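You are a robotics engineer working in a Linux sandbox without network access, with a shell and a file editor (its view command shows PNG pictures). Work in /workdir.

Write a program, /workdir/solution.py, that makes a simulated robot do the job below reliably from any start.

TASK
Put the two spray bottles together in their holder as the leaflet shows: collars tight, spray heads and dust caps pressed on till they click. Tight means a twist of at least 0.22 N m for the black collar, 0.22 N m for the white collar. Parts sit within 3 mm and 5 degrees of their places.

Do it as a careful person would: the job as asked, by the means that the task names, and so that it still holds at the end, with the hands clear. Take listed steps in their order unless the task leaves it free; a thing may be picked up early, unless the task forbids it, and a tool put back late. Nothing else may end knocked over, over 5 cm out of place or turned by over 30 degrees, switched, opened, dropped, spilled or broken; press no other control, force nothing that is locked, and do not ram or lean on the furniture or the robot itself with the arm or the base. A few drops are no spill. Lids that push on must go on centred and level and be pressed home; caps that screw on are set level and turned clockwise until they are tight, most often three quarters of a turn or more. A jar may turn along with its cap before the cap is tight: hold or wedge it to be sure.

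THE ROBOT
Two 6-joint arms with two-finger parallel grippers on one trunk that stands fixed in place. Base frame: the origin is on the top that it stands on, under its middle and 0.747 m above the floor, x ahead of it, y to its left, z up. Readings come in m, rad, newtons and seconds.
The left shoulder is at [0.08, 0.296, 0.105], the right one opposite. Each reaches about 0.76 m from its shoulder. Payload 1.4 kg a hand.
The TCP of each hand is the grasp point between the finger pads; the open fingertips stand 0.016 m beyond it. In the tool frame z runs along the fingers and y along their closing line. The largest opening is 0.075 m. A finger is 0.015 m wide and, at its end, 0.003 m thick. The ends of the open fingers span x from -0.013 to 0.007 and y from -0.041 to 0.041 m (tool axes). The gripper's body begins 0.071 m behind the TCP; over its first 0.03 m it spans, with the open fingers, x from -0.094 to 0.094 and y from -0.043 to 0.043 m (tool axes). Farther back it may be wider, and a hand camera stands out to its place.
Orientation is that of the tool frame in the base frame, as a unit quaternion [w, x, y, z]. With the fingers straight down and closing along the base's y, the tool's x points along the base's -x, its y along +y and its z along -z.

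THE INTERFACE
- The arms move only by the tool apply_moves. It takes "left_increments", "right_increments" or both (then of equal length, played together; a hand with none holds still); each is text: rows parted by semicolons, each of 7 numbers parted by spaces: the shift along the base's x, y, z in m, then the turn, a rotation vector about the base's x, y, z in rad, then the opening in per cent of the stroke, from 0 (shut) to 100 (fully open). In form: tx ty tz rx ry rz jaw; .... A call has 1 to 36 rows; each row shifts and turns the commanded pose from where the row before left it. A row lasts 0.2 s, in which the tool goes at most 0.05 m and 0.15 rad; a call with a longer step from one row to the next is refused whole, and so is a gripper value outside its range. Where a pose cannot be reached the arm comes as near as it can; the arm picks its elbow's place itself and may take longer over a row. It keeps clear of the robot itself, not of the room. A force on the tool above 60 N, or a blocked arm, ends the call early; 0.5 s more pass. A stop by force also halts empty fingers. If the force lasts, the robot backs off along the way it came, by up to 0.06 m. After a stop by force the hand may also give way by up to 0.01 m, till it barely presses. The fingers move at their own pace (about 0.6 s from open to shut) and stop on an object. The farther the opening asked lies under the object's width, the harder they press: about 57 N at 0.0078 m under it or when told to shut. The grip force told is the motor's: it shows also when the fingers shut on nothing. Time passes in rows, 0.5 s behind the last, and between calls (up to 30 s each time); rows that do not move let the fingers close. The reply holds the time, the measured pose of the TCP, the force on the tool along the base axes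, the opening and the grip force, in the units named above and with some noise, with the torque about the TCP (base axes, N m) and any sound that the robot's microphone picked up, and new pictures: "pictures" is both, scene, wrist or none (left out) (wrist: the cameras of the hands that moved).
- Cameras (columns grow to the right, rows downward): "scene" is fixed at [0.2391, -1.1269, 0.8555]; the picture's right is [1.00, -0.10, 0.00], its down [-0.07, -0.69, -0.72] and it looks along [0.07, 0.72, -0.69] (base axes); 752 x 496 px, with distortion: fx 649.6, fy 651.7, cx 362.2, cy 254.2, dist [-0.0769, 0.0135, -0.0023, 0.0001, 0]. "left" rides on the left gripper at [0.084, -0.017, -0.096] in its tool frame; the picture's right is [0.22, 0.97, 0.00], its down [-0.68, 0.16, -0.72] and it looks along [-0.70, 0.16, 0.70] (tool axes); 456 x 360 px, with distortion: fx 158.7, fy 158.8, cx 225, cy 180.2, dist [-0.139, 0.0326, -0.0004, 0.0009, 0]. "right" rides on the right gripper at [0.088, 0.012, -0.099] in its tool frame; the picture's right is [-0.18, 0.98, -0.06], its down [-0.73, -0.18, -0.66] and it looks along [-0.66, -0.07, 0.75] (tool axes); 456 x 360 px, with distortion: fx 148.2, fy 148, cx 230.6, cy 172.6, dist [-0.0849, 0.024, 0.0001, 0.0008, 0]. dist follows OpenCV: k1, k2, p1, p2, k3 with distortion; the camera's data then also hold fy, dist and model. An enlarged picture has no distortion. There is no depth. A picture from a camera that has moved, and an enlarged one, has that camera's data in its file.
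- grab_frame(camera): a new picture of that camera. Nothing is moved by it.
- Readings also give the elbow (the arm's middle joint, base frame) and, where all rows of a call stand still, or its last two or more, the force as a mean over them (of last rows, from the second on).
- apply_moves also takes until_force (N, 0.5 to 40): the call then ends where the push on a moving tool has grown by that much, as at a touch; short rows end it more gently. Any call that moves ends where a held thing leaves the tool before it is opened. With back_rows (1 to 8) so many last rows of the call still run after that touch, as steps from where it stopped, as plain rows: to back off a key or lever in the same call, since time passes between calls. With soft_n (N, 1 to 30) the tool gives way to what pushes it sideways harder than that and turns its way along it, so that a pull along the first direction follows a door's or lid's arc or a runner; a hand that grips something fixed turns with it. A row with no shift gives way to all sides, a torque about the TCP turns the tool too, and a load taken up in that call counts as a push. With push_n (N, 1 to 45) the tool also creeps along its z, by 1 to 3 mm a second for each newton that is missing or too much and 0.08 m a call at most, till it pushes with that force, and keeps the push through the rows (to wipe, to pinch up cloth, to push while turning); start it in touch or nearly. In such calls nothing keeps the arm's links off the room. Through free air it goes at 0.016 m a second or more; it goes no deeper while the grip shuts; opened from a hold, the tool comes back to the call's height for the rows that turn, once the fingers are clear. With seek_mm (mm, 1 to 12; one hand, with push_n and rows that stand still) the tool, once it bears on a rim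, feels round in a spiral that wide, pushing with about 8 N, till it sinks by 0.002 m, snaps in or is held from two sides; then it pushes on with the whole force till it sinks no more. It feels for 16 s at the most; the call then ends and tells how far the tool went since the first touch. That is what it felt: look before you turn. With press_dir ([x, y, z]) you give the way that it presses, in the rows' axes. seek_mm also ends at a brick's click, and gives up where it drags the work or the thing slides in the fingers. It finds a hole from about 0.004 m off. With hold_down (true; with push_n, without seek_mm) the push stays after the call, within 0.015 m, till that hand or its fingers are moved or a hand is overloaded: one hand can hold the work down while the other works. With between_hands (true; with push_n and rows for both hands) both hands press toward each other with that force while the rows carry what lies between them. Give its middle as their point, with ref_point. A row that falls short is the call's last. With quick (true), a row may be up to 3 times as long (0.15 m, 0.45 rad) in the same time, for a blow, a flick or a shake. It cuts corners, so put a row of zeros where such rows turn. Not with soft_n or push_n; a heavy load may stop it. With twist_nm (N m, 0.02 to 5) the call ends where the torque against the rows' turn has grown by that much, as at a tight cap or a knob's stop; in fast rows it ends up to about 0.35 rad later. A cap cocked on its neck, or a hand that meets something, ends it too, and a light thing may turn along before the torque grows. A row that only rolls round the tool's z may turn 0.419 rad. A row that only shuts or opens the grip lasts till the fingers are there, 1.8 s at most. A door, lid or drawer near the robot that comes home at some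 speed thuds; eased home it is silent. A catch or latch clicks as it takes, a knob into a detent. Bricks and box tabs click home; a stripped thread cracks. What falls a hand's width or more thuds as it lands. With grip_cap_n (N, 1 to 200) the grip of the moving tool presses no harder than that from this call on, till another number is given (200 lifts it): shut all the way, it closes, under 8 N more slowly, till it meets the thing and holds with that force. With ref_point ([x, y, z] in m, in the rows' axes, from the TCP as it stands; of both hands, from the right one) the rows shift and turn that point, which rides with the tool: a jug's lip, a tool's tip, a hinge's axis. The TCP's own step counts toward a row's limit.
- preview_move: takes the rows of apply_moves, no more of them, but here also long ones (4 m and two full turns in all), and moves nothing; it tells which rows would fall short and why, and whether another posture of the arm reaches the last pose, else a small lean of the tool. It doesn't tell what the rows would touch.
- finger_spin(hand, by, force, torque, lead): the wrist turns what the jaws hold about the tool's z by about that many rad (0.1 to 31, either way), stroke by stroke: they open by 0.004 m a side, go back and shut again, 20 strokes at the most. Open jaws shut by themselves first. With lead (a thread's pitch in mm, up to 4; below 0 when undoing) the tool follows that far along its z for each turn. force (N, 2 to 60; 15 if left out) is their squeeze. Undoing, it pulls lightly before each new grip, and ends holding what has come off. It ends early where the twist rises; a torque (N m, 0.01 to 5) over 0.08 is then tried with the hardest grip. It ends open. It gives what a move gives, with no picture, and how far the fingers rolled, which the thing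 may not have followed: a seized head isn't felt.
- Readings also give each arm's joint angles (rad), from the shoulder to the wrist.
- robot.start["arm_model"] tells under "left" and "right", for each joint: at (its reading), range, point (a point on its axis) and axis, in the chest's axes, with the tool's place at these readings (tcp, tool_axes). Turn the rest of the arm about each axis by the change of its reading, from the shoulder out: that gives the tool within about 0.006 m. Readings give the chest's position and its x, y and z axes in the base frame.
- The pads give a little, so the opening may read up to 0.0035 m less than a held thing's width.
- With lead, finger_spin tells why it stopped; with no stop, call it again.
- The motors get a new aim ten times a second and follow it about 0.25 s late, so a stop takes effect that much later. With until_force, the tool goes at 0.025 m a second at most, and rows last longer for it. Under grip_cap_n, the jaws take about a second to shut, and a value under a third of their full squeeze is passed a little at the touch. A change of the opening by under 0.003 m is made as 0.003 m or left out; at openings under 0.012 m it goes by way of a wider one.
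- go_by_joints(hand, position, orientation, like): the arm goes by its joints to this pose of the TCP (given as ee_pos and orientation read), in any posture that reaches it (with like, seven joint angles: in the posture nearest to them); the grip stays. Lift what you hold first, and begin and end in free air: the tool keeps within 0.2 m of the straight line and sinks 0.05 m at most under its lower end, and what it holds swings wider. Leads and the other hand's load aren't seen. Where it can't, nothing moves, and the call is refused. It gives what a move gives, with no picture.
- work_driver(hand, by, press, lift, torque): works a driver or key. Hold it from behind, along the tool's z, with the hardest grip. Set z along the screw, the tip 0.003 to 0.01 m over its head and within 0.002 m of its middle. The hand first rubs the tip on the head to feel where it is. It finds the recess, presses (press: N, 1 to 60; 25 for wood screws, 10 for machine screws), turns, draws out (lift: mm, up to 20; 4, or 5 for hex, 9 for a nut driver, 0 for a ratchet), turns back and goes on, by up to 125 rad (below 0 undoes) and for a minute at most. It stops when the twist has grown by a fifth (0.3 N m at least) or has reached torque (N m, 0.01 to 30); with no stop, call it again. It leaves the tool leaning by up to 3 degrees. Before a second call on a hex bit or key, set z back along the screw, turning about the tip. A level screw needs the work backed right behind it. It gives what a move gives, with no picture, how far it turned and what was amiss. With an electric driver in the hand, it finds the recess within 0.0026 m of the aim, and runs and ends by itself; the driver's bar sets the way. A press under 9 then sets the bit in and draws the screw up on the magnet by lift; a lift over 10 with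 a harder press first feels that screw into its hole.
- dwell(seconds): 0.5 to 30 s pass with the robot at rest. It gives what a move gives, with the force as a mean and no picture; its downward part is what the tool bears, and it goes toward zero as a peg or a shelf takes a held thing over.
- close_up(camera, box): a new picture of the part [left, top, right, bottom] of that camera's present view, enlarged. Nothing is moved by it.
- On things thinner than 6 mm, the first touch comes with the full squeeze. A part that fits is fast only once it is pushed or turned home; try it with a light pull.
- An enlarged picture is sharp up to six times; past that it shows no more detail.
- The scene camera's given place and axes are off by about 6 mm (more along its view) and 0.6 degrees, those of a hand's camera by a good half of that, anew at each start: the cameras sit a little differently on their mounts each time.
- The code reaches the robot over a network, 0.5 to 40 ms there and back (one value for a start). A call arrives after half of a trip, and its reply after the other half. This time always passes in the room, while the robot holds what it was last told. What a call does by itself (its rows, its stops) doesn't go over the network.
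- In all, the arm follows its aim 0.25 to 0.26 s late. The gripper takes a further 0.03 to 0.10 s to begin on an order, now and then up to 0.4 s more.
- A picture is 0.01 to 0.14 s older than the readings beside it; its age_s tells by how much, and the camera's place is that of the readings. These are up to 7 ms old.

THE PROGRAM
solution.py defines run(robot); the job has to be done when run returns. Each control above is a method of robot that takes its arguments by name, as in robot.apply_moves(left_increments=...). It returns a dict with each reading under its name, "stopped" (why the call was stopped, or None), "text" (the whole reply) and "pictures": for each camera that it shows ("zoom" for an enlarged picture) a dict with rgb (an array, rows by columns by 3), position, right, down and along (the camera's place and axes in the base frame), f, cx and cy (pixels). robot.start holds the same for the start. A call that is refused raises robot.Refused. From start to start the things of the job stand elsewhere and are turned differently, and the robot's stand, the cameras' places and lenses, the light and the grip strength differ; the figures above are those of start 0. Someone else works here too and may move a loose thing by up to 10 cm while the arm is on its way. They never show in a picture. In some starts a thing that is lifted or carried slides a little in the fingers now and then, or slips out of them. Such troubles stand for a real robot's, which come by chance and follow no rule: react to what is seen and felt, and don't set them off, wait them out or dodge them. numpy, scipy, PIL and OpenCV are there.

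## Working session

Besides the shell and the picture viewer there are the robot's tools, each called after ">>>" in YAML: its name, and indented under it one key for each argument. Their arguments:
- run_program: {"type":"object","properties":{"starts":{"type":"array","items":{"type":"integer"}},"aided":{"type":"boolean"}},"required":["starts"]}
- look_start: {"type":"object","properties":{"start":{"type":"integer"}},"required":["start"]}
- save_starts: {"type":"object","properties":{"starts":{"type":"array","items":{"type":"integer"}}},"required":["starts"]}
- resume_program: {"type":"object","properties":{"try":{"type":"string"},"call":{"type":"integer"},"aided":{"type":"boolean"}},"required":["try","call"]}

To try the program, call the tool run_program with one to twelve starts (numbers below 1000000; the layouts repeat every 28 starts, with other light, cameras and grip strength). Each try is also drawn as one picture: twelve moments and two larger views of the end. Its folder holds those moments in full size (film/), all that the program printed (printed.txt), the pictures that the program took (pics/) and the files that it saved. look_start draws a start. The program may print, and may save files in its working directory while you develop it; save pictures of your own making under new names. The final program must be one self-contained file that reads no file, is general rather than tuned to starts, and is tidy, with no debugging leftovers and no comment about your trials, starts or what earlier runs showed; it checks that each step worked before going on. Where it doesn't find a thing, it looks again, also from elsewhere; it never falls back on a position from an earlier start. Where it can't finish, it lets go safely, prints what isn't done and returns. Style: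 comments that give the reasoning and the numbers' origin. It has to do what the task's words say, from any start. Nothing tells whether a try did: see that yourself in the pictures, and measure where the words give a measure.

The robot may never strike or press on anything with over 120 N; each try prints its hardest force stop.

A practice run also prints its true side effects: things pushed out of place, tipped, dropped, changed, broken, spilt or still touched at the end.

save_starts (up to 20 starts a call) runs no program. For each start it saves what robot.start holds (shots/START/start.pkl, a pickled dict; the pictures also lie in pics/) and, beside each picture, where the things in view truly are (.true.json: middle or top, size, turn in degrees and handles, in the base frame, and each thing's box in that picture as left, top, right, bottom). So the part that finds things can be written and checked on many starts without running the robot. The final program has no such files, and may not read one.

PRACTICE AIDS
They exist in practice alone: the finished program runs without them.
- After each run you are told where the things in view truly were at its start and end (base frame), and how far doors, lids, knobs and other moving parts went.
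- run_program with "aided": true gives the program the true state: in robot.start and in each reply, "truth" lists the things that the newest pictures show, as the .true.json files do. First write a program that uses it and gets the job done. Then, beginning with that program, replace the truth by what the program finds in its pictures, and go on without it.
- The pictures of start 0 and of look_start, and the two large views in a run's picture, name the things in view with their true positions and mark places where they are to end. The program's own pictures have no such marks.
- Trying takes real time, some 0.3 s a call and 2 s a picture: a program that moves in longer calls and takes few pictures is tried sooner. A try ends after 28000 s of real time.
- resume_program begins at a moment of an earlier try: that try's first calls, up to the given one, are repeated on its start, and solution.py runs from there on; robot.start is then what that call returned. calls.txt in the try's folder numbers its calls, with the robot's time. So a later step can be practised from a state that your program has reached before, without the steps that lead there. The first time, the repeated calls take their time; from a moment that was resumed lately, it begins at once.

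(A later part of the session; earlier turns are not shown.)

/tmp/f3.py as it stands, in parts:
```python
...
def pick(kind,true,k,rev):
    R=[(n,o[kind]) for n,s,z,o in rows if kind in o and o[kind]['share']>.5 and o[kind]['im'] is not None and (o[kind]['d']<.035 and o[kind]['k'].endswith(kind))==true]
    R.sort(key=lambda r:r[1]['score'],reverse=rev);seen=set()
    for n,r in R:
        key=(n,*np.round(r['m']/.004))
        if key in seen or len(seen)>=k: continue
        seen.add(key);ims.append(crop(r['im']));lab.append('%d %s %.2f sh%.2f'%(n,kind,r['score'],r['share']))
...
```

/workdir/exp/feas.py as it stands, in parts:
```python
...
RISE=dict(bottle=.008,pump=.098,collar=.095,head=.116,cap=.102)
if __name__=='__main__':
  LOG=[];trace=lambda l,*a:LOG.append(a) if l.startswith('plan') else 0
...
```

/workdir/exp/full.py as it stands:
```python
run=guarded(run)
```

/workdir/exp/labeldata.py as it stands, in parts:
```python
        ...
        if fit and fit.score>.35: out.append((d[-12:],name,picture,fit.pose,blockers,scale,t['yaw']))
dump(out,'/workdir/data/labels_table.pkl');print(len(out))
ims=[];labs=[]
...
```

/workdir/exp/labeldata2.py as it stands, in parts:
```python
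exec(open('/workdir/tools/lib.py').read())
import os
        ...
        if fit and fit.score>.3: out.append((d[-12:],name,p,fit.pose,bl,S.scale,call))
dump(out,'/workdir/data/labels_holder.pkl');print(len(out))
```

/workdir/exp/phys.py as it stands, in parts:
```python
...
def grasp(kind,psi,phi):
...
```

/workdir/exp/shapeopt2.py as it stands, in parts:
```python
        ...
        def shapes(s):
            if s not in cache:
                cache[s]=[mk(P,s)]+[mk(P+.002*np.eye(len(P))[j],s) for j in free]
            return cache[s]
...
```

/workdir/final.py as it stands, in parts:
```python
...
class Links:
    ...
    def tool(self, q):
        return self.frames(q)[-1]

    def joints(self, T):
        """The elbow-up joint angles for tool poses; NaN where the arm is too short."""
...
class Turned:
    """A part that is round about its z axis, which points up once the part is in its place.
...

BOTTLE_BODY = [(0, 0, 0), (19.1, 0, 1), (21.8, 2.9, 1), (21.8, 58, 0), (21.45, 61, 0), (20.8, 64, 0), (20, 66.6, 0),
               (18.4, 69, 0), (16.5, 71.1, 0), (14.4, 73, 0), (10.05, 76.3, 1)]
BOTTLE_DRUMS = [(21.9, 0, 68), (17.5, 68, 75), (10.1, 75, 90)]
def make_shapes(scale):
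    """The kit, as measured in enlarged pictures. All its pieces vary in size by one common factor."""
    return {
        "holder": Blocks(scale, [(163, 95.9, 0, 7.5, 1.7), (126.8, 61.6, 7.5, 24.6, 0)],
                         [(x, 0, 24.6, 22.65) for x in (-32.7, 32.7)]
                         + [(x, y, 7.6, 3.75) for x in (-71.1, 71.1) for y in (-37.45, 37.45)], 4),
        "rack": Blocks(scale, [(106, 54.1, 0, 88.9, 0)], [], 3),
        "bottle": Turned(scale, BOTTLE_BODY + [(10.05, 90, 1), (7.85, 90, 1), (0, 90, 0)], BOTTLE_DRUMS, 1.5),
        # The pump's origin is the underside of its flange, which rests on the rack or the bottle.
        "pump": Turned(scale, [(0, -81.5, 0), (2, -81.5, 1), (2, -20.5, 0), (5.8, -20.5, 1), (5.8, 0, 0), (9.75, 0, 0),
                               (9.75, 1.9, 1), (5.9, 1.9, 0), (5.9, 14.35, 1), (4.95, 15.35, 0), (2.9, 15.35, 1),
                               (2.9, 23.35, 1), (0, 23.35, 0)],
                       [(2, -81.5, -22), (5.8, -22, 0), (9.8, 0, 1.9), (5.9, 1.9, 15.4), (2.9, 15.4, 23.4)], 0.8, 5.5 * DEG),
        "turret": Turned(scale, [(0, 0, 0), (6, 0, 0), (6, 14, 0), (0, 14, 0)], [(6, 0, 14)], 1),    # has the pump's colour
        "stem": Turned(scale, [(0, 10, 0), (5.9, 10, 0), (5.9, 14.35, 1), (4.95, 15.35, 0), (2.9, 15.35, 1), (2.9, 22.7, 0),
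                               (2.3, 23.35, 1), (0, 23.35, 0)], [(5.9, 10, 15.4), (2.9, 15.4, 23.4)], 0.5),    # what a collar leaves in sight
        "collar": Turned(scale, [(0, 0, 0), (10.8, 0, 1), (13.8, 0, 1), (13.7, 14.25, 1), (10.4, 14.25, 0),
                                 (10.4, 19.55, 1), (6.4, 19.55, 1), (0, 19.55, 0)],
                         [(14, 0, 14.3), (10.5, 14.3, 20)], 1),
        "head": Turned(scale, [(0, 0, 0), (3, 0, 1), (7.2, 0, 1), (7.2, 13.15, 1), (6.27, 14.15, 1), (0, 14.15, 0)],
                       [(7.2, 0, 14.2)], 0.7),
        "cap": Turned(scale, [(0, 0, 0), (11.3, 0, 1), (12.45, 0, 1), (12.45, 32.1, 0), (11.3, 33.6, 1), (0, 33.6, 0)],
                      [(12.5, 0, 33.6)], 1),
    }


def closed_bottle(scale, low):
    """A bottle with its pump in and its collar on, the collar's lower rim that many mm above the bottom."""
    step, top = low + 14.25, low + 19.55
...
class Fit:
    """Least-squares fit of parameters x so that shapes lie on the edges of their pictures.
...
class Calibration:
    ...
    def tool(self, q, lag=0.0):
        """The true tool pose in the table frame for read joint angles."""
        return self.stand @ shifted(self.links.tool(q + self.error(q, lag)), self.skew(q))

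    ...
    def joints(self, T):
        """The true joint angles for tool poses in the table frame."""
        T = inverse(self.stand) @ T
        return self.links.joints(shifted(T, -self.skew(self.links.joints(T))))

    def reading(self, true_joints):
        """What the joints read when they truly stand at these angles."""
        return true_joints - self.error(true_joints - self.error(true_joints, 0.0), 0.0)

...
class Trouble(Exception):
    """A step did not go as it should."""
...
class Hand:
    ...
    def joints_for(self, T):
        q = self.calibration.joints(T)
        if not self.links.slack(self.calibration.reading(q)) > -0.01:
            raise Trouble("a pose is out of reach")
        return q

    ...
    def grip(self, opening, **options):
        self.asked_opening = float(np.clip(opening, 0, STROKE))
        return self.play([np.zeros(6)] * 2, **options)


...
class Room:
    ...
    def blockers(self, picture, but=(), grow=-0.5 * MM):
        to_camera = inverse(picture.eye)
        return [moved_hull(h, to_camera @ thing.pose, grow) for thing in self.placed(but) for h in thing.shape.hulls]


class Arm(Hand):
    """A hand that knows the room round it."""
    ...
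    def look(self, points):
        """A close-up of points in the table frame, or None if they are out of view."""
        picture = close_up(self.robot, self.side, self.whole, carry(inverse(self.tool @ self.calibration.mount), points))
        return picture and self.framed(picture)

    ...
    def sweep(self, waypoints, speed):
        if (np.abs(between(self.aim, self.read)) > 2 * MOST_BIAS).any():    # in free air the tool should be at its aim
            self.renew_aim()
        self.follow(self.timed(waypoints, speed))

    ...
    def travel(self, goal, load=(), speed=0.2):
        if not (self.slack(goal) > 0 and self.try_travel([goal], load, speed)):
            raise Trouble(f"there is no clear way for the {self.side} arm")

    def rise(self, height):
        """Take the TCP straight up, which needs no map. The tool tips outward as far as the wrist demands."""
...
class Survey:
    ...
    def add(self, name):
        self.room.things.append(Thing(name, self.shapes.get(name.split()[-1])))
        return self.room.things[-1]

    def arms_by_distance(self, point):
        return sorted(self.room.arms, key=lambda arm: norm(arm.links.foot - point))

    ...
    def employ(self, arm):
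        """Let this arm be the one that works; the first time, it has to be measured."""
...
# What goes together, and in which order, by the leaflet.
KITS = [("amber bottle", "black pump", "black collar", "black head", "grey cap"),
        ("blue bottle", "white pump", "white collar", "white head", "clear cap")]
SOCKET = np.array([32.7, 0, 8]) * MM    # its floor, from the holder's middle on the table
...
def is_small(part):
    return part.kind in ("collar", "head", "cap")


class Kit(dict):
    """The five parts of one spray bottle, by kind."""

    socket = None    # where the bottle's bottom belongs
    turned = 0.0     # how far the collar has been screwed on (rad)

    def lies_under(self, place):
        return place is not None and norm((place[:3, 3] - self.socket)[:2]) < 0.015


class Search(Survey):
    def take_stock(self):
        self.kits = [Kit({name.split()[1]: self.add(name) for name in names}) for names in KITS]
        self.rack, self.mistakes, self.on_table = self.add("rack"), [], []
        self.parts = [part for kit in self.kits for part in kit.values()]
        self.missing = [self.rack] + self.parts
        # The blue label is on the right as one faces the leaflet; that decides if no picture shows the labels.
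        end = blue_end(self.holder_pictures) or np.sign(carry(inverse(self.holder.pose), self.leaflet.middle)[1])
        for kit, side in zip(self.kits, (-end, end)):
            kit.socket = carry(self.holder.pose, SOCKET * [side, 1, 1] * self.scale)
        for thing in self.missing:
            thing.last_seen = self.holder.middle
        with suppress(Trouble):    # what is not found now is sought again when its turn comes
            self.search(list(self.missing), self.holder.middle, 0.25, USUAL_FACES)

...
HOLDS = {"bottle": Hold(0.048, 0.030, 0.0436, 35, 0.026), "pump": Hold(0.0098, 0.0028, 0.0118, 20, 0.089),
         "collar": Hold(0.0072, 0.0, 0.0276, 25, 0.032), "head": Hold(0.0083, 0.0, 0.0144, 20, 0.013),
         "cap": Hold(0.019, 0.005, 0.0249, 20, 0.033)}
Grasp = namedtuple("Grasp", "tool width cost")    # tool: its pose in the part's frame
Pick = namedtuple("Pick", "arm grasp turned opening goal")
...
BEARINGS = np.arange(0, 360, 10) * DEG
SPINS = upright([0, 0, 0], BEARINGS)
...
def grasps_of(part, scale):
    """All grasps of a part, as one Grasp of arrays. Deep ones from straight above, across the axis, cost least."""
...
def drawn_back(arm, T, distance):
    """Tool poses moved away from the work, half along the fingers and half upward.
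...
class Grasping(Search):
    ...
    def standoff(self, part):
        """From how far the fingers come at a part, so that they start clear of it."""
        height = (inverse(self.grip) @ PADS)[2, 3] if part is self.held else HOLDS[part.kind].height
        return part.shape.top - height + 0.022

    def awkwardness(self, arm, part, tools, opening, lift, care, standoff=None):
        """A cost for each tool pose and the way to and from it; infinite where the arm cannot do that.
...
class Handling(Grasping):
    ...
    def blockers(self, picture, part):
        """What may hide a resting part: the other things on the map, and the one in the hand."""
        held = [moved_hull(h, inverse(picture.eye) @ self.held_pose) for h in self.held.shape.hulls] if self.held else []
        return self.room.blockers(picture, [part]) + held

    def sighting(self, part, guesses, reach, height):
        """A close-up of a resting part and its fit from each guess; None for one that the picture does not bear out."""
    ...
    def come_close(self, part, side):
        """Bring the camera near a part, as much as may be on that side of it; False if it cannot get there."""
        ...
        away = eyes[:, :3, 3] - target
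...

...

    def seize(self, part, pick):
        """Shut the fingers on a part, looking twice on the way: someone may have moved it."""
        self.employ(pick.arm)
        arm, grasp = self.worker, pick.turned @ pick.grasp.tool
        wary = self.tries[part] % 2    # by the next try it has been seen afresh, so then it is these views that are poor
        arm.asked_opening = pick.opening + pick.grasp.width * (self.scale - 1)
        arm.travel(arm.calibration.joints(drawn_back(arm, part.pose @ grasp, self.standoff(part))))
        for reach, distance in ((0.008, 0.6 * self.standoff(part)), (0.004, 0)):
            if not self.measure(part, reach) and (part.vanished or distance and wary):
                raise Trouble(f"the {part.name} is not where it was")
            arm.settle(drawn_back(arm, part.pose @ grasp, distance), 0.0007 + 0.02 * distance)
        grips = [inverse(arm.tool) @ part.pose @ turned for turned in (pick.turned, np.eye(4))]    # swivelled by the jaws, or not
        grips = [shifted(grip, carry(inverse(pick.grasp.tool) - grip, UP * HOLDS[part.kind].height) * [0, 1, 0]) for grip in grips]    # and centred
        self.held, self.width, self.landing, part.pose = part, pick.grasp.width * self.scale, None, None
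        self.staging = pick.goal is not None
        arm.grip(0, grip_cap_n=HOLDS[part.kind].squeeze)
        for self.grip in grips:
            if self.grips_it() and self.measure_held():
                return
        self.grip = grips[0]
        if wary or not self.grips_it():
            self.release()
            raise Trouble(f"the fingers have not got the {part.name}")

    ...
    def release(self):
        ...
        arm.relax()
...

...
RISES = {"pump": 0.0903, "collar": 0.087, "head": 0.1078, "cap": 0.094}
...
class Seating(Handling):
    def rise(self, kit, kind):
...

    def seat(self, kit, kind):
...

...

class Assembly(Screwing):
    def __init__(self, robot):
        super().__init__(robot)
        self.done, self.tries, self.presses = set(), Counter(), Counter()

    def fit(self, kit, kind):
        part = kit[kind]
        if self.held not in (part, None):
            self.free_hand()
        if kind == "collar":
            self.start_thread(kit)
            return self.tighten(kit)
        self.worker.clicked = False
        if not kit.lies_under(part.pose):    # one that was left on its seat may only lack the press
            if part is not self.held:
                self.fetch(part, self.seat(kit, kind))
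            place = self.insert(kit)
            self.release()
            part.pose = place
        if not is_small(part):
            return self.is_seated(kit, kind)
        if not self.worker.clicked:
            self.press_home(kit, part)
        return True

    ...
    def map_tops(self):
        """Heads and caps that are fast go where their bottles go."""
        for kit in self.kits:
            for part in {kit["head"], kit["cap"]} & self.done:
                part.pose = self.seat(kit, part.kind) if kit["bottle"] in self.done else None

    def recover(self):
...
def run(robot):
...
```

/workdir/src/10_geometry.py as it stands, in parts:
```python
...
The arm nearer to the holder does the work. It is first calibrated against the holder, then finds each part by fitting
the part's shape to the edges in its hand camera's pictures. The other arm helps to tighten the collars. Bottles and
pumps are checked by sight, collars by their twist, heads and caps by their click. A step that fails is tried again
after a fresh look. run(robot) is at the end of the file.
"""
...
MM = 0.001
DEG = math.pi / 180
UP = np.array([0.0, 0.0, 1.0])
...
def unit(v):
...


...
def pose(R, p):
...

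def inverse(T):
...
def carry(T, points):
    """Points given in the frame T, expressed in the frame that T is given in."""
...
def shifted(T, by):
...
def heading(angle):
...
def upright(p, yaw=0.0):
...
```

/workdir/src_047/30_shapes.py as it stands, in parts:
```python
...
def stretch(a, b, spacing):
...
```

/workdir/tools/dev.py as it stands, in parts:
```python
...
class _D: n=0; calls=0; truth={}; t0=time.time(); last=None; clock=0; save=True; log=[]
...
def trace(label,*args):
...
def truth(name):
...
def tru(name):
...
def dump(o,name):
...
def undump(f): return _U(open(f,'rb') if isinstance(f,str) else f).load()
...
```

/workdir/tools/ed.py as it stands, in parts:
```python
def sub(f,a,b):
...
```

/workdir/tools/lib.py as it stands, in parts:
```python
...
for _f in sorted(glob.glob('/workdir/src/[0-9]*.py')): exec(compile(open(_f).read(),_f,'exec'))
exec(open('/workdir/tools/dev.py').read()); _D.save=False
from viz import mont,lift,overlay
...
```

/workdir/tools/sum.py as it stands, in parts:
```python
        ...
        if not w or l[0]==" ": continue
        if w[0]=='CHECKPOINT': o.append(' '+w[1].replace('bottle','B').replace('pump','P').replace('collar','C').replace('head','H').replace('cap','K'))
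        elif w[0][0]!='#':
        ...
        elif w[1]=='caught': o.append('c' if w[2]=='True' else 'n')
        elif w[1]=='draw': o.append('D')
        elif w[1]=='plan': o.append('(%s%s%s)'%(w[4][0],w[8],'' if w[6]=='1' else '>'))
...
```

View /tmp/m.png

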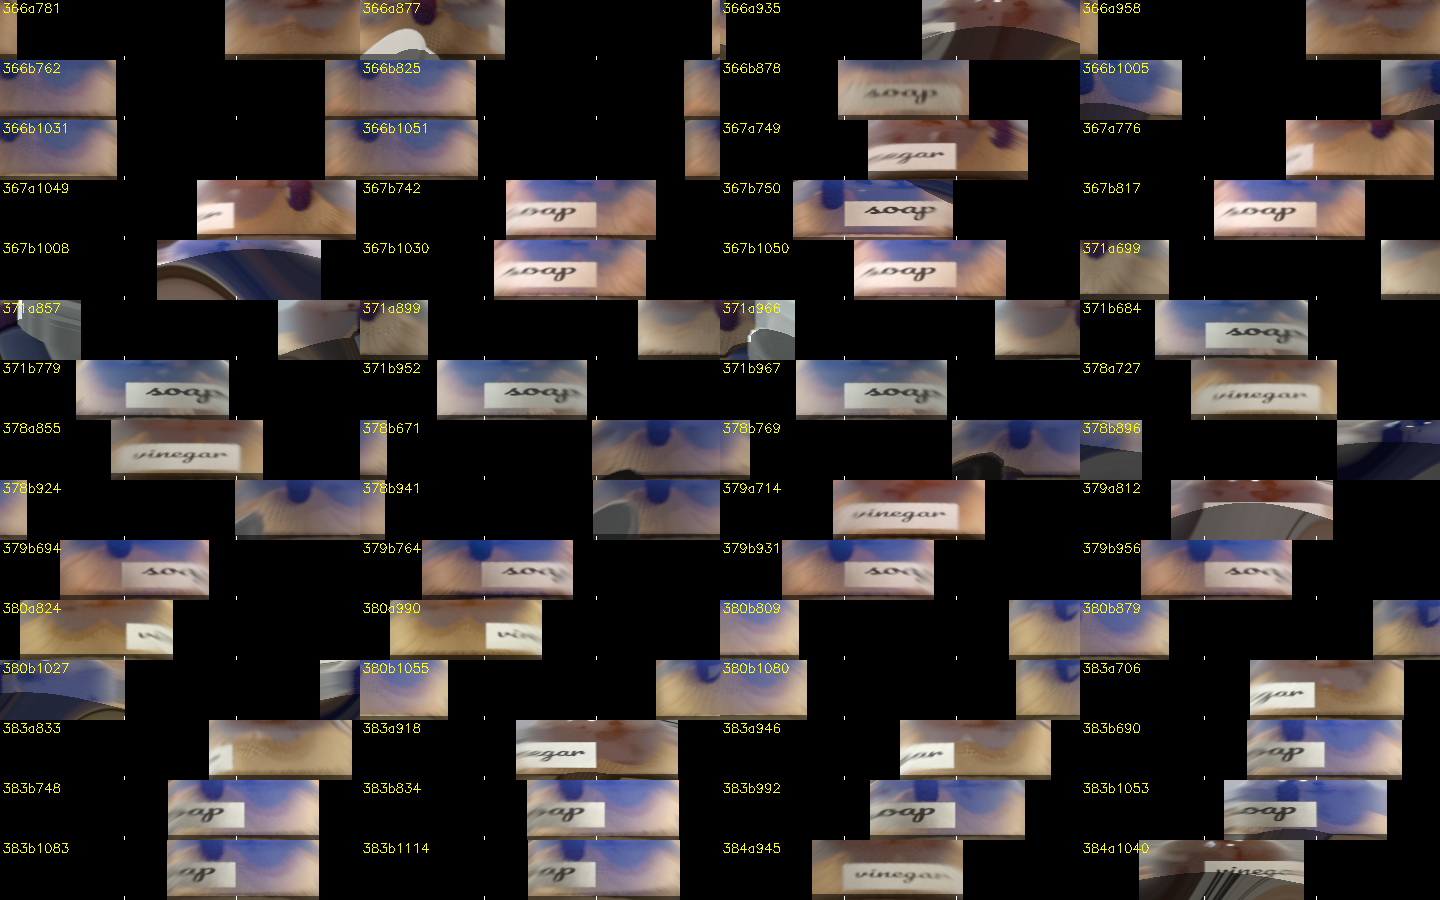

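```bash
cd /workdir && sed -n 40,60p src/30_shapes.py; cat > exp/label.py <<'E'
exec(open('/workdir/tools/lib.py').read())
class Label:
    def __init__(self, scale):
        arc = 21.8 * heading(np.linspace(-56, 56, 15) * DEG)
        rim = np.vstack([arc + UP * 23.5, arc[::-1] + UP * 49, arc[:1] + UP * 23.5]) * MM * scale
        self.points, self.tangents = (np.vstack(c) for c in zip(*[stretch(a, b, MM) for a, b in zip(rim, rim[1:])]))

    def edges(self, eye):
        facing = (unit(eye - self.points) * unit(self.points * [1, 1, 0])).sum(1) > 0.15
        return self.points[facing], self.tangents[facing]
def label_fit(picture, label, foot, blockers):
    to_camera = inverse(picture.eye)
    fits = [Fit([(picture, label, blockers)], lambda x: [to_camera @ upright(foot + x[:3], bearing + x[3])], [0.3 * MM] * 3 + [0.1], reaches=(9, 5, 2.5)) for bearing in BEARINGS]
    ev=lambda fit:(fit.score-0.3)*len(fit.outlines[0].points)
    fit=max(fits,key=ev)
    return math.atan2(*(picture.eye@fit.poses[0])[1::-1,0]),fit.score,ev(fit),fit
if __name__=='__main__':
    Y={'366':(161,53),'367':(-177,-131),'378':(-86,143),'380':(-12,73),'383':(-167,-165),'371':(109,-60),'379':(-118,-75),'384':(-89,-61)}
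    for rows in (undump('/workdir/data/labels_table.pkl'),[r[:-1]+(Y[r[0][-3:]][r[1][0]=='b'],) for r in undump('/workdir/data/labels_holder.pkl') if r[0][-3:] in Y]):
        res=[];t=time.time();X=[]
        for d,name,p,T,bl,s,yaw in rows:
            a,sc,e,fit=label_fit(p,Label(s),T[:3,3],bl);v=p.eye[:3,3]-T[:3,3]
            off=abs((math.atan2(v[1],v[0])/DEG-yaw+90+180)%360-180)
            res.append((e,off,(a/DEG-yaw+90+180)%360-180,sc))
            if e>20:X.append(fit.x[2]*1e3)
        print(len(Label(1).points),(time.time()-t)/len(rows),np.mean(X))
        print(' | '.join('e%.0f off%.0f err%.1f s%.2f'%r for r in sorted(res) if r[0]>3 or r[1]<90))
E
python exp/label.py
```

```text
def rod_distance(points, a, b):
    along = np.clip(((points - a) * (b - a)).sum(-1) / ((b - a) ** 2).sum(-1), 0, 1)
    return norm(points - a - along[..., None] * (b - a))


def box_corners(x, y, z):
    return np.array([[a, b, c] for a in x for b in y for c in z], float)


def circle(centre, radius, spacing):
    around = np.linspace(0, 2 * math.pi, max(12, int(2 * math.pi * radius / spacing)), endpoint=False)
    return centre + radius * heading(around), heading(around + math.pi / 2)


def stretch(a, b, spacing):
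    count = max(1, round(norm(b - a) / spacing))
    return a + np.outer((np.arange(count) + 0.5) / count, b - a), np.tile(unit(b - a), (count, 1))


136 0.10239622741937637 -0.0037782782968079536
e-0 off20 err-65.0 s0.00 | e-0 off29 err-45.0 s0.00 | e-0 off31 err-45.0 s0.00 | e-0 off33 err-116.0 s0.00 | e-0 off39 err-59.0 s0.00 | e-0 off48 err62.0 s0.00 | e-0 off62 err-82.0 s0.00 | e-0 off75 err131.0 s0.00 | e-0 off76 err-179.0 s0.00 | e-0 off77 err-122.0 s0.00 | e-0 off79 err-94.0 s0.00 | e4 off162 err-77.8 s0.42 | e7 off161 err85.3 s0.56 | e7 off136 err18.2 s0.61 | e7 off172 err-54.5 s0.64 | e8 off158 err-74.2 s0.60 | e10 off123 err-0.7 s0.68 | e10 off97 err-2.2 s0.51 | e10 off177 err61.0 s0.67 | e12 off170 err44.5 s0.75 | e12 off147 err-88.1 s0.75 | e12 off160 err-78.2 s0.73 | e13 off174 err49.7 s0.78 | e13 off175 err47.0 s0.81 | e14 off169 err42.1 s0.83 | e15 off117 err2.7 s0.77 | e15 off168 err63.2 s0.82 | e15 off148 err21.6 s0.86 | e15 off150 err23.3 s0.86 | e15 off179 err-52.3 s0.86 | e16 off120 err2.2 s0.81 | e16 off114 err3.0 s0.77 | e16 off107 err-0.4 s0.73 | e16 off166 err-39.2 s0.90 | e16 off154 err22.3 s0.93 | e18 off63 err0.8 s0.80 | e19 off99 err-2.3 s0.86 | e21 off93 err1.5 s0.85 | e21 off102 err0.8 s0.85 | e24 off105 err1.9 s0.89 | e24 off98 err1.3 s0.84 | e27 off86 err-0.8 s0.85 | e27 off48 err-0.0 s0.85 | e29 off89 err1.5 s0.87 | e29 off49 err-1.0 s0.85 | e32 off72 err0.0 s0.83 | e32 off52 err0.8 s0.90 | e33 off60 err-0.4 s0.82 | e33 off79 err1.4 s0.87 | e34 off80 err0.4 s0.88 | e34 off58 err1.0 s0.89 | e34 off1 err-0.1 s0.95 | e34 off78 err-1.8 s0.89 | e38 off61 err0.4 s0.91 | e39 off56 err0.6 s0.93 | e40 off46 err-0.7 s0.90 | e41 off49 err0.2 s0.90 | e43 off35 err0.3 s0.87 | e44 off44 err0.4 s0.83 | e44 off62 err0.9 s0.87 | e50 off34 err0.7 s0.91 |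 e55 off21 err0.4 s0.85 | e58 off33 err-1.4 s0.93 | e59 off35 err-0.1 s0.92 | e60 off23 err-0.6 s0.91 | e60 off12 err1.9 s0.74 | e61 off30 err-0.3 s0.94 | e61 off9 err-1.1 s0.92 | e62 off13 err-1.9 s0.90 | e63 off22 err0.4 s0.89 | e65 off28 err-0.4 s0.95 | e75 off16 err-1.8 s0.85 | e76 off5 err0.2 s0.86 | e78 off1 err-0.2 s0.88
136 0.12129587218874976 -0.13467998159889677
e-0 off58 err-139.0 s0.00 | e5 off128 err34.5 s0.42 | e6 off130 err-110.3 s0.51 | e8 off103 err-0.4 s0.81 | e9 off138 err-13.4 s0.65 | e10 off100 err109.3 s0.42 | e11 off179 err53.8 s0.72 | e12 off112 err4.0 s0.75 | e16 off100 err-1.5 s0.80 | e16 off3 err7.4 s0.65 | e25 off96 err-0.9 s0.85 | e28 off9 err4.8 s0.75 | e28 off84 err0.6 s0.88 | e29 off39 err0.4 s0.95 | e29 off63 err-0.9 s0.76 | e30 off63 err-0.8 s0.78 | e31 off75 err-1.6 s0.90 | e32 off27 err0.6 s0.63 | e34 off62 err8.4 s0.78 | e34 off74 err0.6 s0.90 | e34 off63 err7.9 s0.80 | e35 off64 err7.9 s0.81 | e38 off47 err-0.8 s0.78 | e38 off67 err-1.3 s0.91 | e38 off45 err0.1 s0.75 | e39 off51 err0.7 s0.84 | e39 off4 err6.6 s0.83 | e40 off47 err0.5 s0.80 | e43 off46 err-2.8 s0.86 | e44 off41 err-0.1 s0.87 | e46 off57 err-0.4 s0.90 | e46 off44 err0.2 s0.88 | e47 off29 err-0.2 s0.83 | e47 off29 err-0.1 s0.83 | e47 off43 err-2.9 s0.88 | e47 off43 err-0.0 s0.88 | e50 off29 err-0.2 s0.87 | e51 off29 err-0.1 s0.88 | e51 off29 err-0.0 s0.86 | e51 off29 err0.7 s0.86 | e51 off28 err0.9 s0.86 | e52 off13 err-1.2 s0.81 | e53 off37 err0.2 s0.87 | e57 off7 err2.5 s0.82 | e61 off8 err0.6 s0.88
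```

```bash
cd /workdir && cat > src/89_facing.py <<'E'
# ---------------------------------------------------------------------------------------------
# Turning the labels to the front, as the leaflet draws them. This comes last, because screwing
# and pressing turn a bottle in its socket. It stays standing there, and is held by its collar so
# that nothing pulls on the cap.
# ---------------------------------------------------------------------------------------------

OVER_THE_CAP = 0.06    # from a grasp on the collar to where the fingertips are 12 mm above the cap


def label_direction(picture, label, foot, blockers):
    """Which way the label of the bottle that stands there faces; None if too little of it shows."""
    def evidence(fit):
        return (fit.score - 0.3) * len(fit.outlines[0].points)

    to_camera = inverse(picture.eye)
    fit = max((Fit([(picture, label, blockers)], lambda x: [to_camera @ upright(foot + x[:3], bearing + x[3])],
                   [0.3 * MM] * 3 + [0.1], reaches=(9, 5, 2.5)) for bearing in BEARINGS), key=evidence)
    return (picture.eye @ fit.poses[0])[:3, 0] if evidence(fit) > 19 else None    # the bottle's own outline can give 18


class Facing(Screwing):
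    def turning_pick(self, kit, angle):
        """The pick with which the worker can turn the bottle through most of that angle, and how far that is."""
        arm, bottle, grasps = self.worker, kit["bottle"], grasps_of(kit["collar"], self.scale)
        steep, width, steps = grasps.cost < 0.27, HOLDS["collar"].width, math.ceil(abs(angle) / BEARINGS[1])    # up to 30 degrees
        holds, spins = shifted(grasps.tool[steep], UP * self.rise(kit, "collar")), SPINS[::1 if angle > 0 else -1]
        tools = bottle.pose @ spins @ holds[:, None]
        cost = self.awkwardness(arm, bottle, tools.reshape(-1, 4, 4), width + 0.012, 0, 1.3, OVER_THE_CAP).reshape(len(holds), -1)
        # By the steps made, grasp and first bearing: the worst pose on the way, and what is left for another grasp.
        worst = np.maximum.accumulate([np.roll(cost, -step, 1) for step in range(steps + 1)])[1:]
        total = worst + grasps.cost[steep, None] + 0.4 * np.sqrt(np.arange(steps)[::-1, None, None])
        if not np.isfinite(total.min()):
            raise Trouble(f"the arm has no room to turn the {bottle.name}")
        last, how, where = np.unravel_index(total.argmin(), total.shape)
        trace("turning", angle / DEG, "steps", last + 1, "cost", total.min(), grasps.cost[steep][how])
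        return (Pick(arm, Grasp(holds[how], width, 0), spins[where], width + 0.012, None),
                math.copysign(min(abs(angle), BEARINGS[last + 1]), angle))

    def turn_in_socket(self, kit, angle):
        arm, (pick, angle) = self.worker, self.turning_pick(kit, angle)
        try:
            self.seize(kit["bottle"], pick, OVER_THE_CAP)
            centre = carry(self.held_pose, UP * RISES["collar"])
            arm.sweep([arm.joints_for(upright(centre, turn) @ shifted(arm.tool, -centre)) for turn in np.linspace(0, angle, 20)], 0.05)
        finally:
            if self.held:
                self.release()

    def face_front(self, kit):
        """True if the label faces the front, within half of the task's 5 degrees. If not, the bottle is given a turn."""
        bottle, front = kit["bottle"], unit(np.cross(self.kits[1].socket - self.kits[0].socket, UP))
        bottle.pose = self.seat(kit, "bottle")
        self.employ(self.arms_by_distance(self.holder.middle)[0])
        if not self.come_close(bottle, 1.5 * front):
            raise Trouble(f"the camera cannot get before the {bottle.name}")
        picture, (fit,) = self.sighting(bottle, [bottle.pose], 0.005, 0.001)
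        if not fit:
            raise Trouble(f"the {bottle.name} is not seen where it should be")
        bottle.pose = fit.pose
        seen = label_direction(picture, kit["label"].shape, fit.pose[:3, 3], self.blockers(picture, bottle))
        facing = bottle.middle - picture.eye[:3, 3] if seen is None else seen    # out of sight, it is on the far side
        miss = math.atan2(np.cross(facing, front)[2], facing @ front)
        trace_label(self, picture, bottle, seen, miss, front)
        if abs(miss) < 2.5 * DEG:
            return seen is not None
        self.turn_in_socket(kit, miss)
        return False


E
python - <<'E'
exec(open('/workdir/tools/ed.py').read())
sub('30','''BOTTLE_BODY = [(0, 0, 0)''','''class Label:
    """The outline of a bottle's paper label, in the bottle's frame and with its middle towards +x."""

    def __init__(self, scale):
        arc = 21.8 * heading(np.linspace(-56, 56, 15) * DEG)
        rim = np.vstack([arc + UP * 23.5, arc[::-1] + UP * 49, arc[:1] + UP * 23.5]) * MM * scale
        self.points, self.tangents = (np.vstack(c) for c in zip(*[stretch(a, b, MM) for a, b in zip(rim, rim[1:])]))

    def edges(self, eye):
        seen = (unit(eye - self.points) * unit(self.points * [1, 1, 0])).sum(1) > 0.15
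        return self.points[seen], self.tangents[seen]


BOTTLE_BODY = [(0, 0, 0)''')
sub('30','''                      [(12.5, 0, 33.6)], 1),
''','''                      [(12.5, 0, 33.6)], 1),
        "label": Label(scale),
        "finished": Turned(scale, BOTTLE_BODY + [(10.05, 79.8, 0), (13.8, 79.8, 1), (13.7, 94, 1), (12.45, 94, 0),
                                                 (12.45, 126.1, 0), (11.3, 127.6, 1), (0, 127.6, 0)],
                           BOTTLE_DRUMS + [(14, 79.8, 94), (12.5, 94, 127.6)], 1),
''')
sub('82','''"grey cap"),''','''"grey cap", "amber label"),''')
sub('82','''"clear cap")]''','''"clear cap", "blue label")]''')
sub('82','''The five parts of one spray bottle, by kind.''','''The five parts of one spray bottle and the label that is on it, by kind.''')
sub('82','''for part in kit.values()]
''','''for part in kit.values() if part.kind != "label"]
''')
sub('85','''    def seize(self, part, pick):''','''    def seize(self, part, pick, standoff=None):''')
sub('85','''arm, grasp = self.worker, pick.turned @ pick.grasp.tool''','''arm, grasp, standoff = self.worker, pick.turned @ pick.grasp.tool, standoff or self.standoff(part)''')
sub('85','''part.pose @ grasp, self.standoff(part))))''','''part.pose @ grasp, standoff)))''')
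sub('85','''0.6 * self.standoff(part))''','''0.6 * standoff)''')
sub('90','''"head", "cap")
MOST''','''"head", "cap", "label")
MOST''')
sub('90','class Assembly(Screwing)','class Assembly(Facing)')
sub('90','''        if kind == "collar":
''','''        if kind == "label":
            return self.face_front(kit)
        if kind == "collar":
''')
sub('90','''            for part in {kit["head"], kit["cap"]} & self.done:
                part.pose = self.seat(kit, part.kind) if kit["bottle"] in self.done else None
''','''            if kit["cap"] in self.done:
                kit["bottle"].shape, kit["head"].pose, kit["cap"].pose = self.shapes["finished"], None, None
            elif kit["head"] in self.done:
                kit["head"].pose = self.seat(kit, "head") if kit["bottle"] in self.done else None
''')
sub('10','''The other arm helps to tighten the collars. Bottles and
pumps are checked by sight, collars by their twist, heads and caps by their click. A step that fails is tried again
after a fresh look. run(robot) is at the end of the file.''','''The other arm helps to tighten the collars. Last, the
labels are turned to the front. Bottles, pumps and labels are checked by sight, collars by their twist, heads and caps
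by their click. A step that fails is tried again after a fresh look. run(robot) is at the end of the file.''')
open('/workdir/tools/dev.py','a').write('''def trace_label(job,picture,bottle,seen,miss,front):
    t=truth(bottle.name);v=picture.eye[:3,3]-bottle.middle;f=math.atan2(front[1],front[0])/DEG
    print('#%d'%_D.calls,'LABEL',bottle.name,seen is not None,'miss %.1f'%(miss/DEG),'true',t and '%.1f'%((f+90-t['yaw']+180)%360-180),'view off %.0f elev %.0f'%((math.atan2(v[1],v[0])/DEG-f+180)%360-180,math.asin(unit(v)[2])/DEG),tru(bottle.name))
    if _D.save: dump((picture,bottle.pose,job.blockers(picture,bottle),job.scale,t),'label%04d.pkl'%_D.calls)
''')
p='/workdir/tools/sum.py';s=open(p).read()
s=s.replace("        elif w[1]=='draw'","        elif w[1]=='LABEL': o.append('{%s%s/%s}'%('' if w[4]=='True' else '?',w[6],w[8]))\n        elif w[1]=='draw'").replace(".replace('cap','K')",".replace('cap','K').replace('label','L')")
open(p,'w').write(s)
E
python tools/final.py; cat tools/mock.py | head -50; grep -n "def shifted" -A4 src/10_geometry.py; grep -n "kit.values()\|in self.shapes\|\.values()" src/*.py
```

```text
unused ['_', 'run']
undefined []
unused in edges {'eye'}
2813 lines, longest 164
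# kinematic mock robot (no physics, pictures = flat grey); for planning tests only
class Mock:
    Refused=ValueError
    def __init__(s,n):
        s.start=start_of(n);s.L={k:Links(s.start['arm_model'][k]) for k in('left','right')}
        s.T={k:L.tool(L.from_readings(s.start['arm_model'][k]['at'])) for k,L in s.L.items()};s.w={k:.075 for k in s.L};s.t=0;s.calls=0
        s.M={k:inverse(s.T[k])@Picture(s.start['pictures'][k]).told for k in s.L}
    def reply(s):
        r={'stopped':None,'text':''}
        for k,L in s.L.items():
            q=(L.joints(s.T[k])-L.zero)*L.sign;assert np.isfinite(q).all()
            r.update({k+'_ee_pos':s.T[k][:3,3],k+'_orientation':Rotation.from_matrix(s.T[k][:3,:3]).as_quat()[[3,0,1,2]],k+'_joint angles':np.insert(q,2,0),k+'_width':s.w[k],k+'_wrist_force':[0,0,0],k+'_torque':[0,0,0],k+'_gripper_force':0})
        return r
    def apply_moves(s,**o):
        for k in s.L:
            for row in o.get(k+'_increments','').split(';') if k+'_increments' in o else ():
                v=np.array(row.split(),float);assert norm(v[:3])<=.05 and norm(v[3:6])<=.15;s.T[k]=nudged(s.T[k],v);s.w[k]=v[6]*.00075;s.t+=.2
        s.t+=.5;s.calls+=1;return s.reply()
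    def grab_frame(s,camera):
        d=dict(s.start['pictures'][camera])
        if camera!='scene':
            C=s.T[camera]@s.M[camera];d.update(position=C[:3,3],right=C[:3,0],down=C[:3,1],along=C[:3,2])
        return {'pictures':{camera:d}}
    def close_up(s,camera,box): return {'pictures':{'zoom':s.grab_frame(camera)['pictures'][camera]}}
80:def shifted(T, by):
81-    return pose(T[..., :3, :3], T[..., :3, 3] + by)
82-
83-
84-def nudged(T, step):
src/50_calibration.py:22:        self.mean, self.spread = (np.concatenate(c) for c in zip(*{**self.PRIORS, **priors}.values()))
src/50_calibration.py:28:        cuts = np.cumsum([len(mean) for mean, _ in self.PRIORS.values()])
src/80_survey.py:179:        work = [self.holder.middle] + [thing.middle for thing in self.room.placed() if thing.kind in self.shapes]
src/82_search.py:34:        self.parts = [part for kit in self.kits for part in kit.values() if part.kind != "label"]
src/82_search.py:63:        return next(kit for kit in self.kits if part in kit.values())
src/82_search.py:94:            found += self.readings(picture, spot, size, [part for part in self.kits[0].values() if part.kind not in kinds], faces, blockers)
src/86_seating.py:41:        if not all(seen.values()) and self.tries[part] < 3:
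src/90_assembly.py:80:            for part in filter(is_small, kit.values()):
```

```bash
cd /workdir && cat > exp/facefeas.py <<'E'
exec(open('/workdir/tools/lib.py').read())
import io,contextlib
seen=set()
def sweep(s,way,speed): s.q=s.calibration.reading(np.array(way[-1]))
Arm.sweep=sweep
for d in sorted(glob.glob('/workdir/runs/04[46]_*'))+sorted(glob.glob('/workdir/runs/03[78]_*')):
    n=int(d.split('start')[-1])%28
    if n in seen: continue
    seen.add(n)
    f=sorted(glob.glob(d+'/ck_cap1_*'))
    if not f: continue
    S=undump(f[0]);S.shapes=make_shapes(S.scale);S.held=None
    if S.worker is not S.arms_by_distance(S.holder.middle)[0]: seen.discard(n);continue
    for k in S.kits: S.done|={k['cap'],k['head']}
    S.map_tops();arm=S.worker;arm.mishaps=np.zeros((0,6));o=[];t=time.time()
    front=unit(np.cross(S.kits[1].socket-S.kits[0].socket,UP));fb=math.atan2(front[1],front[0])/DEG
    for kit in S.kits:
        b=kit['bottle'];b.pose=S.seat(kit,'bottle')
        for a in (175,-175,5):
          with contextlib.redirect_stdout(io.StringIO()):
            ok=S.come_close(b,1.5*front);v=(arm.tool@arm.calibration.mount)[:3,3]-b.middle
            o.append('v%.0f/%.0f'%((math.atan2(v[1],v[0])/DEG-fb+180)%360-180,math.asin(unit(v)[2])/DEG) if ok else 'NOVIEW')
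            try:
                pick,made=S.turning_pick(kit,a*DEG);o.append('%.0f'%(made/DEG))
                arm.asked_opening=arm.opening=pick.opening
                arm.travel(arm.calibration.joints(drawn_back(arm,b.pose@pick.turned@pick.grasp.tool,OVER_THE_CAP)))
                arm.q=arm.calibration.reading(arm.calibration.joints(drawn_back(arm,b.pose@upright([0,0,0],made)@pick.turned@pick.grasp.tool,0.062)))
            except Trouble as e: o.append('<%s>'%e)
        o.append('|')
    print(n,*o,'%.0fs'%(time.time()-t))
E
python exp/facefeas.py
```

```text
0 v6/31 175 v-16/31 -175 v4/29 5 | v-31/28 175 v-10/31 -175 v20/37 5 | 3s
1 v16/56 90 v4/59 -90 v20/49 5 | v-0/38 175 v-11/43 -175 v-24/60 5 | 7s
5 v-6/35 175 v0/37 -175 v14/48 5 | v-24/32 175 v-15/45 -175 v-12/41 5 | 3s
26 v-20/31 175 v-13/37 -175 v-10/32 5 | v4/52 175 v7/37 -175 v-14/30 5 | 3s
10 v14/39 175 v11/29 -175 v-10/51 5 | v-24/41 175 v1/26 -175 v-4/43 5 | 4s
2 v23/33 175 v18/31 -175 v-39/38 5 | v8/34 175 v9/36 -175 v-3/48 5 | 4s
3 v12/42 175 v-8/38 -175 v-21/41 5 | v-10/41 175 v-5/35 -175 v-15/30 5 | 3s
7 v-2/36 175 v-2/35 -175 v8/31 5 | v28/39 175 v1/36 -175 v8/29 5 | 3s
14 v-21/36 175 v-22/32 -175 v-8/36 5 | v-7/38 175 v-0/38 -175 v28/40 5 | 3s
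15 v11/34 175 v12/27 -175 v35/28 5 | v-12/48 175 v14/50 -175 v-15/36 5 | 4s
16 v13/40 175 v-20/47 -175 v-6/31 5 | v-5/32 175 v3/52 -175 v-7/35 5 | 4s
19 v12/55 175 v10/39 -175 v20/60 5 | v21/30 175 v17/33 -175 v1/28 5 | 4s
20 v-6/33 175 v-21/36 -175 v-6/49 5 | v8/34 175 v5/30 -175 v-7/29 5 | 3s
4 v-0/54 175 v-5/35 -175 v5/45 5 | v7/52 175 v-6/40 -175 v-16/35 5 | 3s
9 v-4/28 175 v-32/57 -175 v-7/43 5 | v-1/44 175 v4/43 -175 v2/48 5 | 3s
11 v-16/44 175 v-21/40 -175 v-15/30 5 | v-8/36 175 v10/29 -175 v-8/45 5 | 3s
12 v7/33 175 v10/53 -175 v13/37 5 | v10/31 175 v-7/52 -175 v-4/41 5 | 4s
13 v18/38 175 v-3/26 -175 v-17/32 5 | v-2/33 175 v-13/41 -175 v-12/31 5 | 4s
17 v-1/51 175 v-1/50 -175 v-23/40 5 | v-5/40 175 v10/40 -175 v-22/35 5 | 3s
18 v-5/41 175 v-12/33 -175 v-4/52 5 | v-8/33 175 v18/29 -175 v2/35 5 | 3s
21 v-0/36 175 v-20/55 -175 v-6/40 5 | v15/28 175 v4/51 -175 v-15/29 5 | 3s
22 v-3/47 175 v-6/29 -175 v-11/38 5 | v-19/52 175 v12/34 -175 v13/35 5 | 3s
23 v-6/36 175 v-7/37 -175 v8/33 5 | v-2/35 175 v-7/34 -175 v10/40 5 | 4s
25 v7/29 175 v6/51 -175 v0/37 5 | v-12/38 175 v-4/30 -175 v-14/35 5 | 3s
27 v-23/36 175 v-4/51 -175 v-3/49 5 | v-1/48 175 v13/31 -175 v-6/26 5 | 3s
```

```bash
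cd /workdir && sed -e 's/    if n in seen: continue/    if n not in (24,6,8): continue/' -e 's/    if S.worker is not S.arms_by_distance(S.holder.middle)\[0\]: seen.discard(n);continue/    S.employ(S.arms_by_distance(S.holder.middle)[0])/' exp/facefeas.py > /tmp/ff.py && python /tmp/ff.py; python tools/build.py exp/full.py
```

```text
24 v20/51 175 v-3/58 -175 v-21/28 5 | v14/47 20 v14/61 -20 v-1/40 5 | 4s
24 v6/42 175 v-29/40 -175 v6/42 5 | v-4/39 10 v16/50 -10 v-17/26 5 | 4s
6 v-17/34 175 v-21/47 -175 v45/51 5 | v-4/48 175 v-23/32 -175 v-18/49 5 | 3s
```

```bash
cd /workdir && cat > /tmp/f2.py <<'E'
exec(open('/workdir/tools/lib.py').read())
for d in ['044_start332','044_start360','044_start309']:
    S=undump(sorted(glob.glob('/workdir/runs/'+d+'/ck_cap1_*'))[0]);S.shapes=make_shapes(S.scale);S.held=None
    for k in S.kits: S.done|={k['cap'],k['head']}
    S.map_tops();kit=S.kits[d[-1]!='9'];b=kit['bottle'];b.pose=S.seat(kit,'bottle');g=grasps_of(kit['collar'],S.scale)
    tilt=np.arctan2(g.tool[:,0,2],-g.tool[:,2,2])/DEG;sel=(np.abs(g.cost-.5*np.abs(tilt)*DEG)<.2)&(np.abs(tilt)<70)
    for arm in S.arms_by_distance(S.holder.middle):
      arm.mishaps=np.zeros((0,6))
      for care in (1.3,1.0):
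        holds=shifted(g.tool[sel],UP*S.rise(kit,'collar'));tools=b.pose@SPINS@holds[:,None]
        c=S.awkwardness(arm,b,tools.reshape(-1,4,4),.04,0,care,.06).reshape(len(holds),-1)
        run=np.isfinite(np.maximum.accumulate([np.roll(c,-s,1) for s in range(20)])).sum(0).max(1)-1
        print(d,arm.side,care,' '.join('%.0f:%d'%(t,r*10) for t,r in zip(tilt[sel],run) if r>0))
E
python /tmp/f2.py
```

```text
044_start332 right 1.3 -5:10 0:20 5:10 10:10 -5:10 0:20 5:20 10:10
044_start332 right 1.0 -10:10 -5:20 0:20 5:20 10:10 -5:10 0:20 5:20 10:10
044_start332 left 1.3 
044_start332 left 1.0 50:10
044_start360 right 1.3 0:10 -5:10 0:10
044_start360 right 1.0 -5:10 0:10 5:10 -5:10 0:20 5:10
044_start360 left 1.3 40:10 45:20 50:10
044_start360 left 1.0 40:10 45:20 50:20
044_start309 left 1.3 -10:90 -5:80 0:90 5:100 10:80 -15:60 -10:80 -5:80 0:80 5:100 10:80 15:60 20:30 25:20
044_start309 left 1.0 -10:90 -5:90 0:90 5:100 10:90 -15:70 -10:100 -5:80 0:90 5:100 10:80 15:70 20:40 25:20
044_start309 right 1.3 35:30 40:40 45:20 50:10
044_start309 right 1.0 35:40 40:40 45:20 50:20
```

```bash
cd /workdir && python - <<'E'
exec(open('/workdir/tools/ed.py').read())
sub('89','''"""The pick with which the worker can turn the bottle through most of that angle, and how far that is."""''','''"""The pick with which the worker can best turn the bottle through that angle, and in how many strokes."""''')
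sub('89','''and what is left for another grasp.''','''and what is left for further strokes.''')
sub('89','''        return (Pick(arm, Grasp(holds[how], width, 0), spins[where], width + 0.012, None),
                math.copysign(min(abs(angle), BEARINGS[last + 1]), angle))
''','''        return Pick(arm, Grasp(holds[how], width, 0), spins[where], width + 0.012, None), math.ceil(steps / (last + 1))
''')
sub('89','''arm, (pick, angle) = self.worker''','''arm, (pick, strokes) = self.worker''')
sub('89','''            arm.sweep([arm.joints_for(upright(centre, turn) @ shifted(arm.tool, -centre)) for turn in np.linspace(0, angle, 20)], 0.05)
''','''            way = [arm.joints_for(T) for T in upright(centre, np.linspace(0, angle / strokes, 20)) @ shifted(arm.tool, -centre)]
            arm.sweep(way, 0.05)
            for _ in range(strokes - 1):
                arm.grip(pick.opening)
                arm.sweep(way[::-1], 0.05)
                arm.grip(0)
                arm.sweep(way, 0.05)
''')
E
grep -n "def upright" -A3 src/10_geometry.py; python tools/final.py; python tools/build.py exp/full.py; cp -r src src_048
```

```text
100:def upright(p, yaw=0.0):
101-    return pose(about(2, yaw), p)
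102-
103-
unused ['_', 'run']
undefined []
unused in edges {'eye'}
2818 lines, longest 164
```

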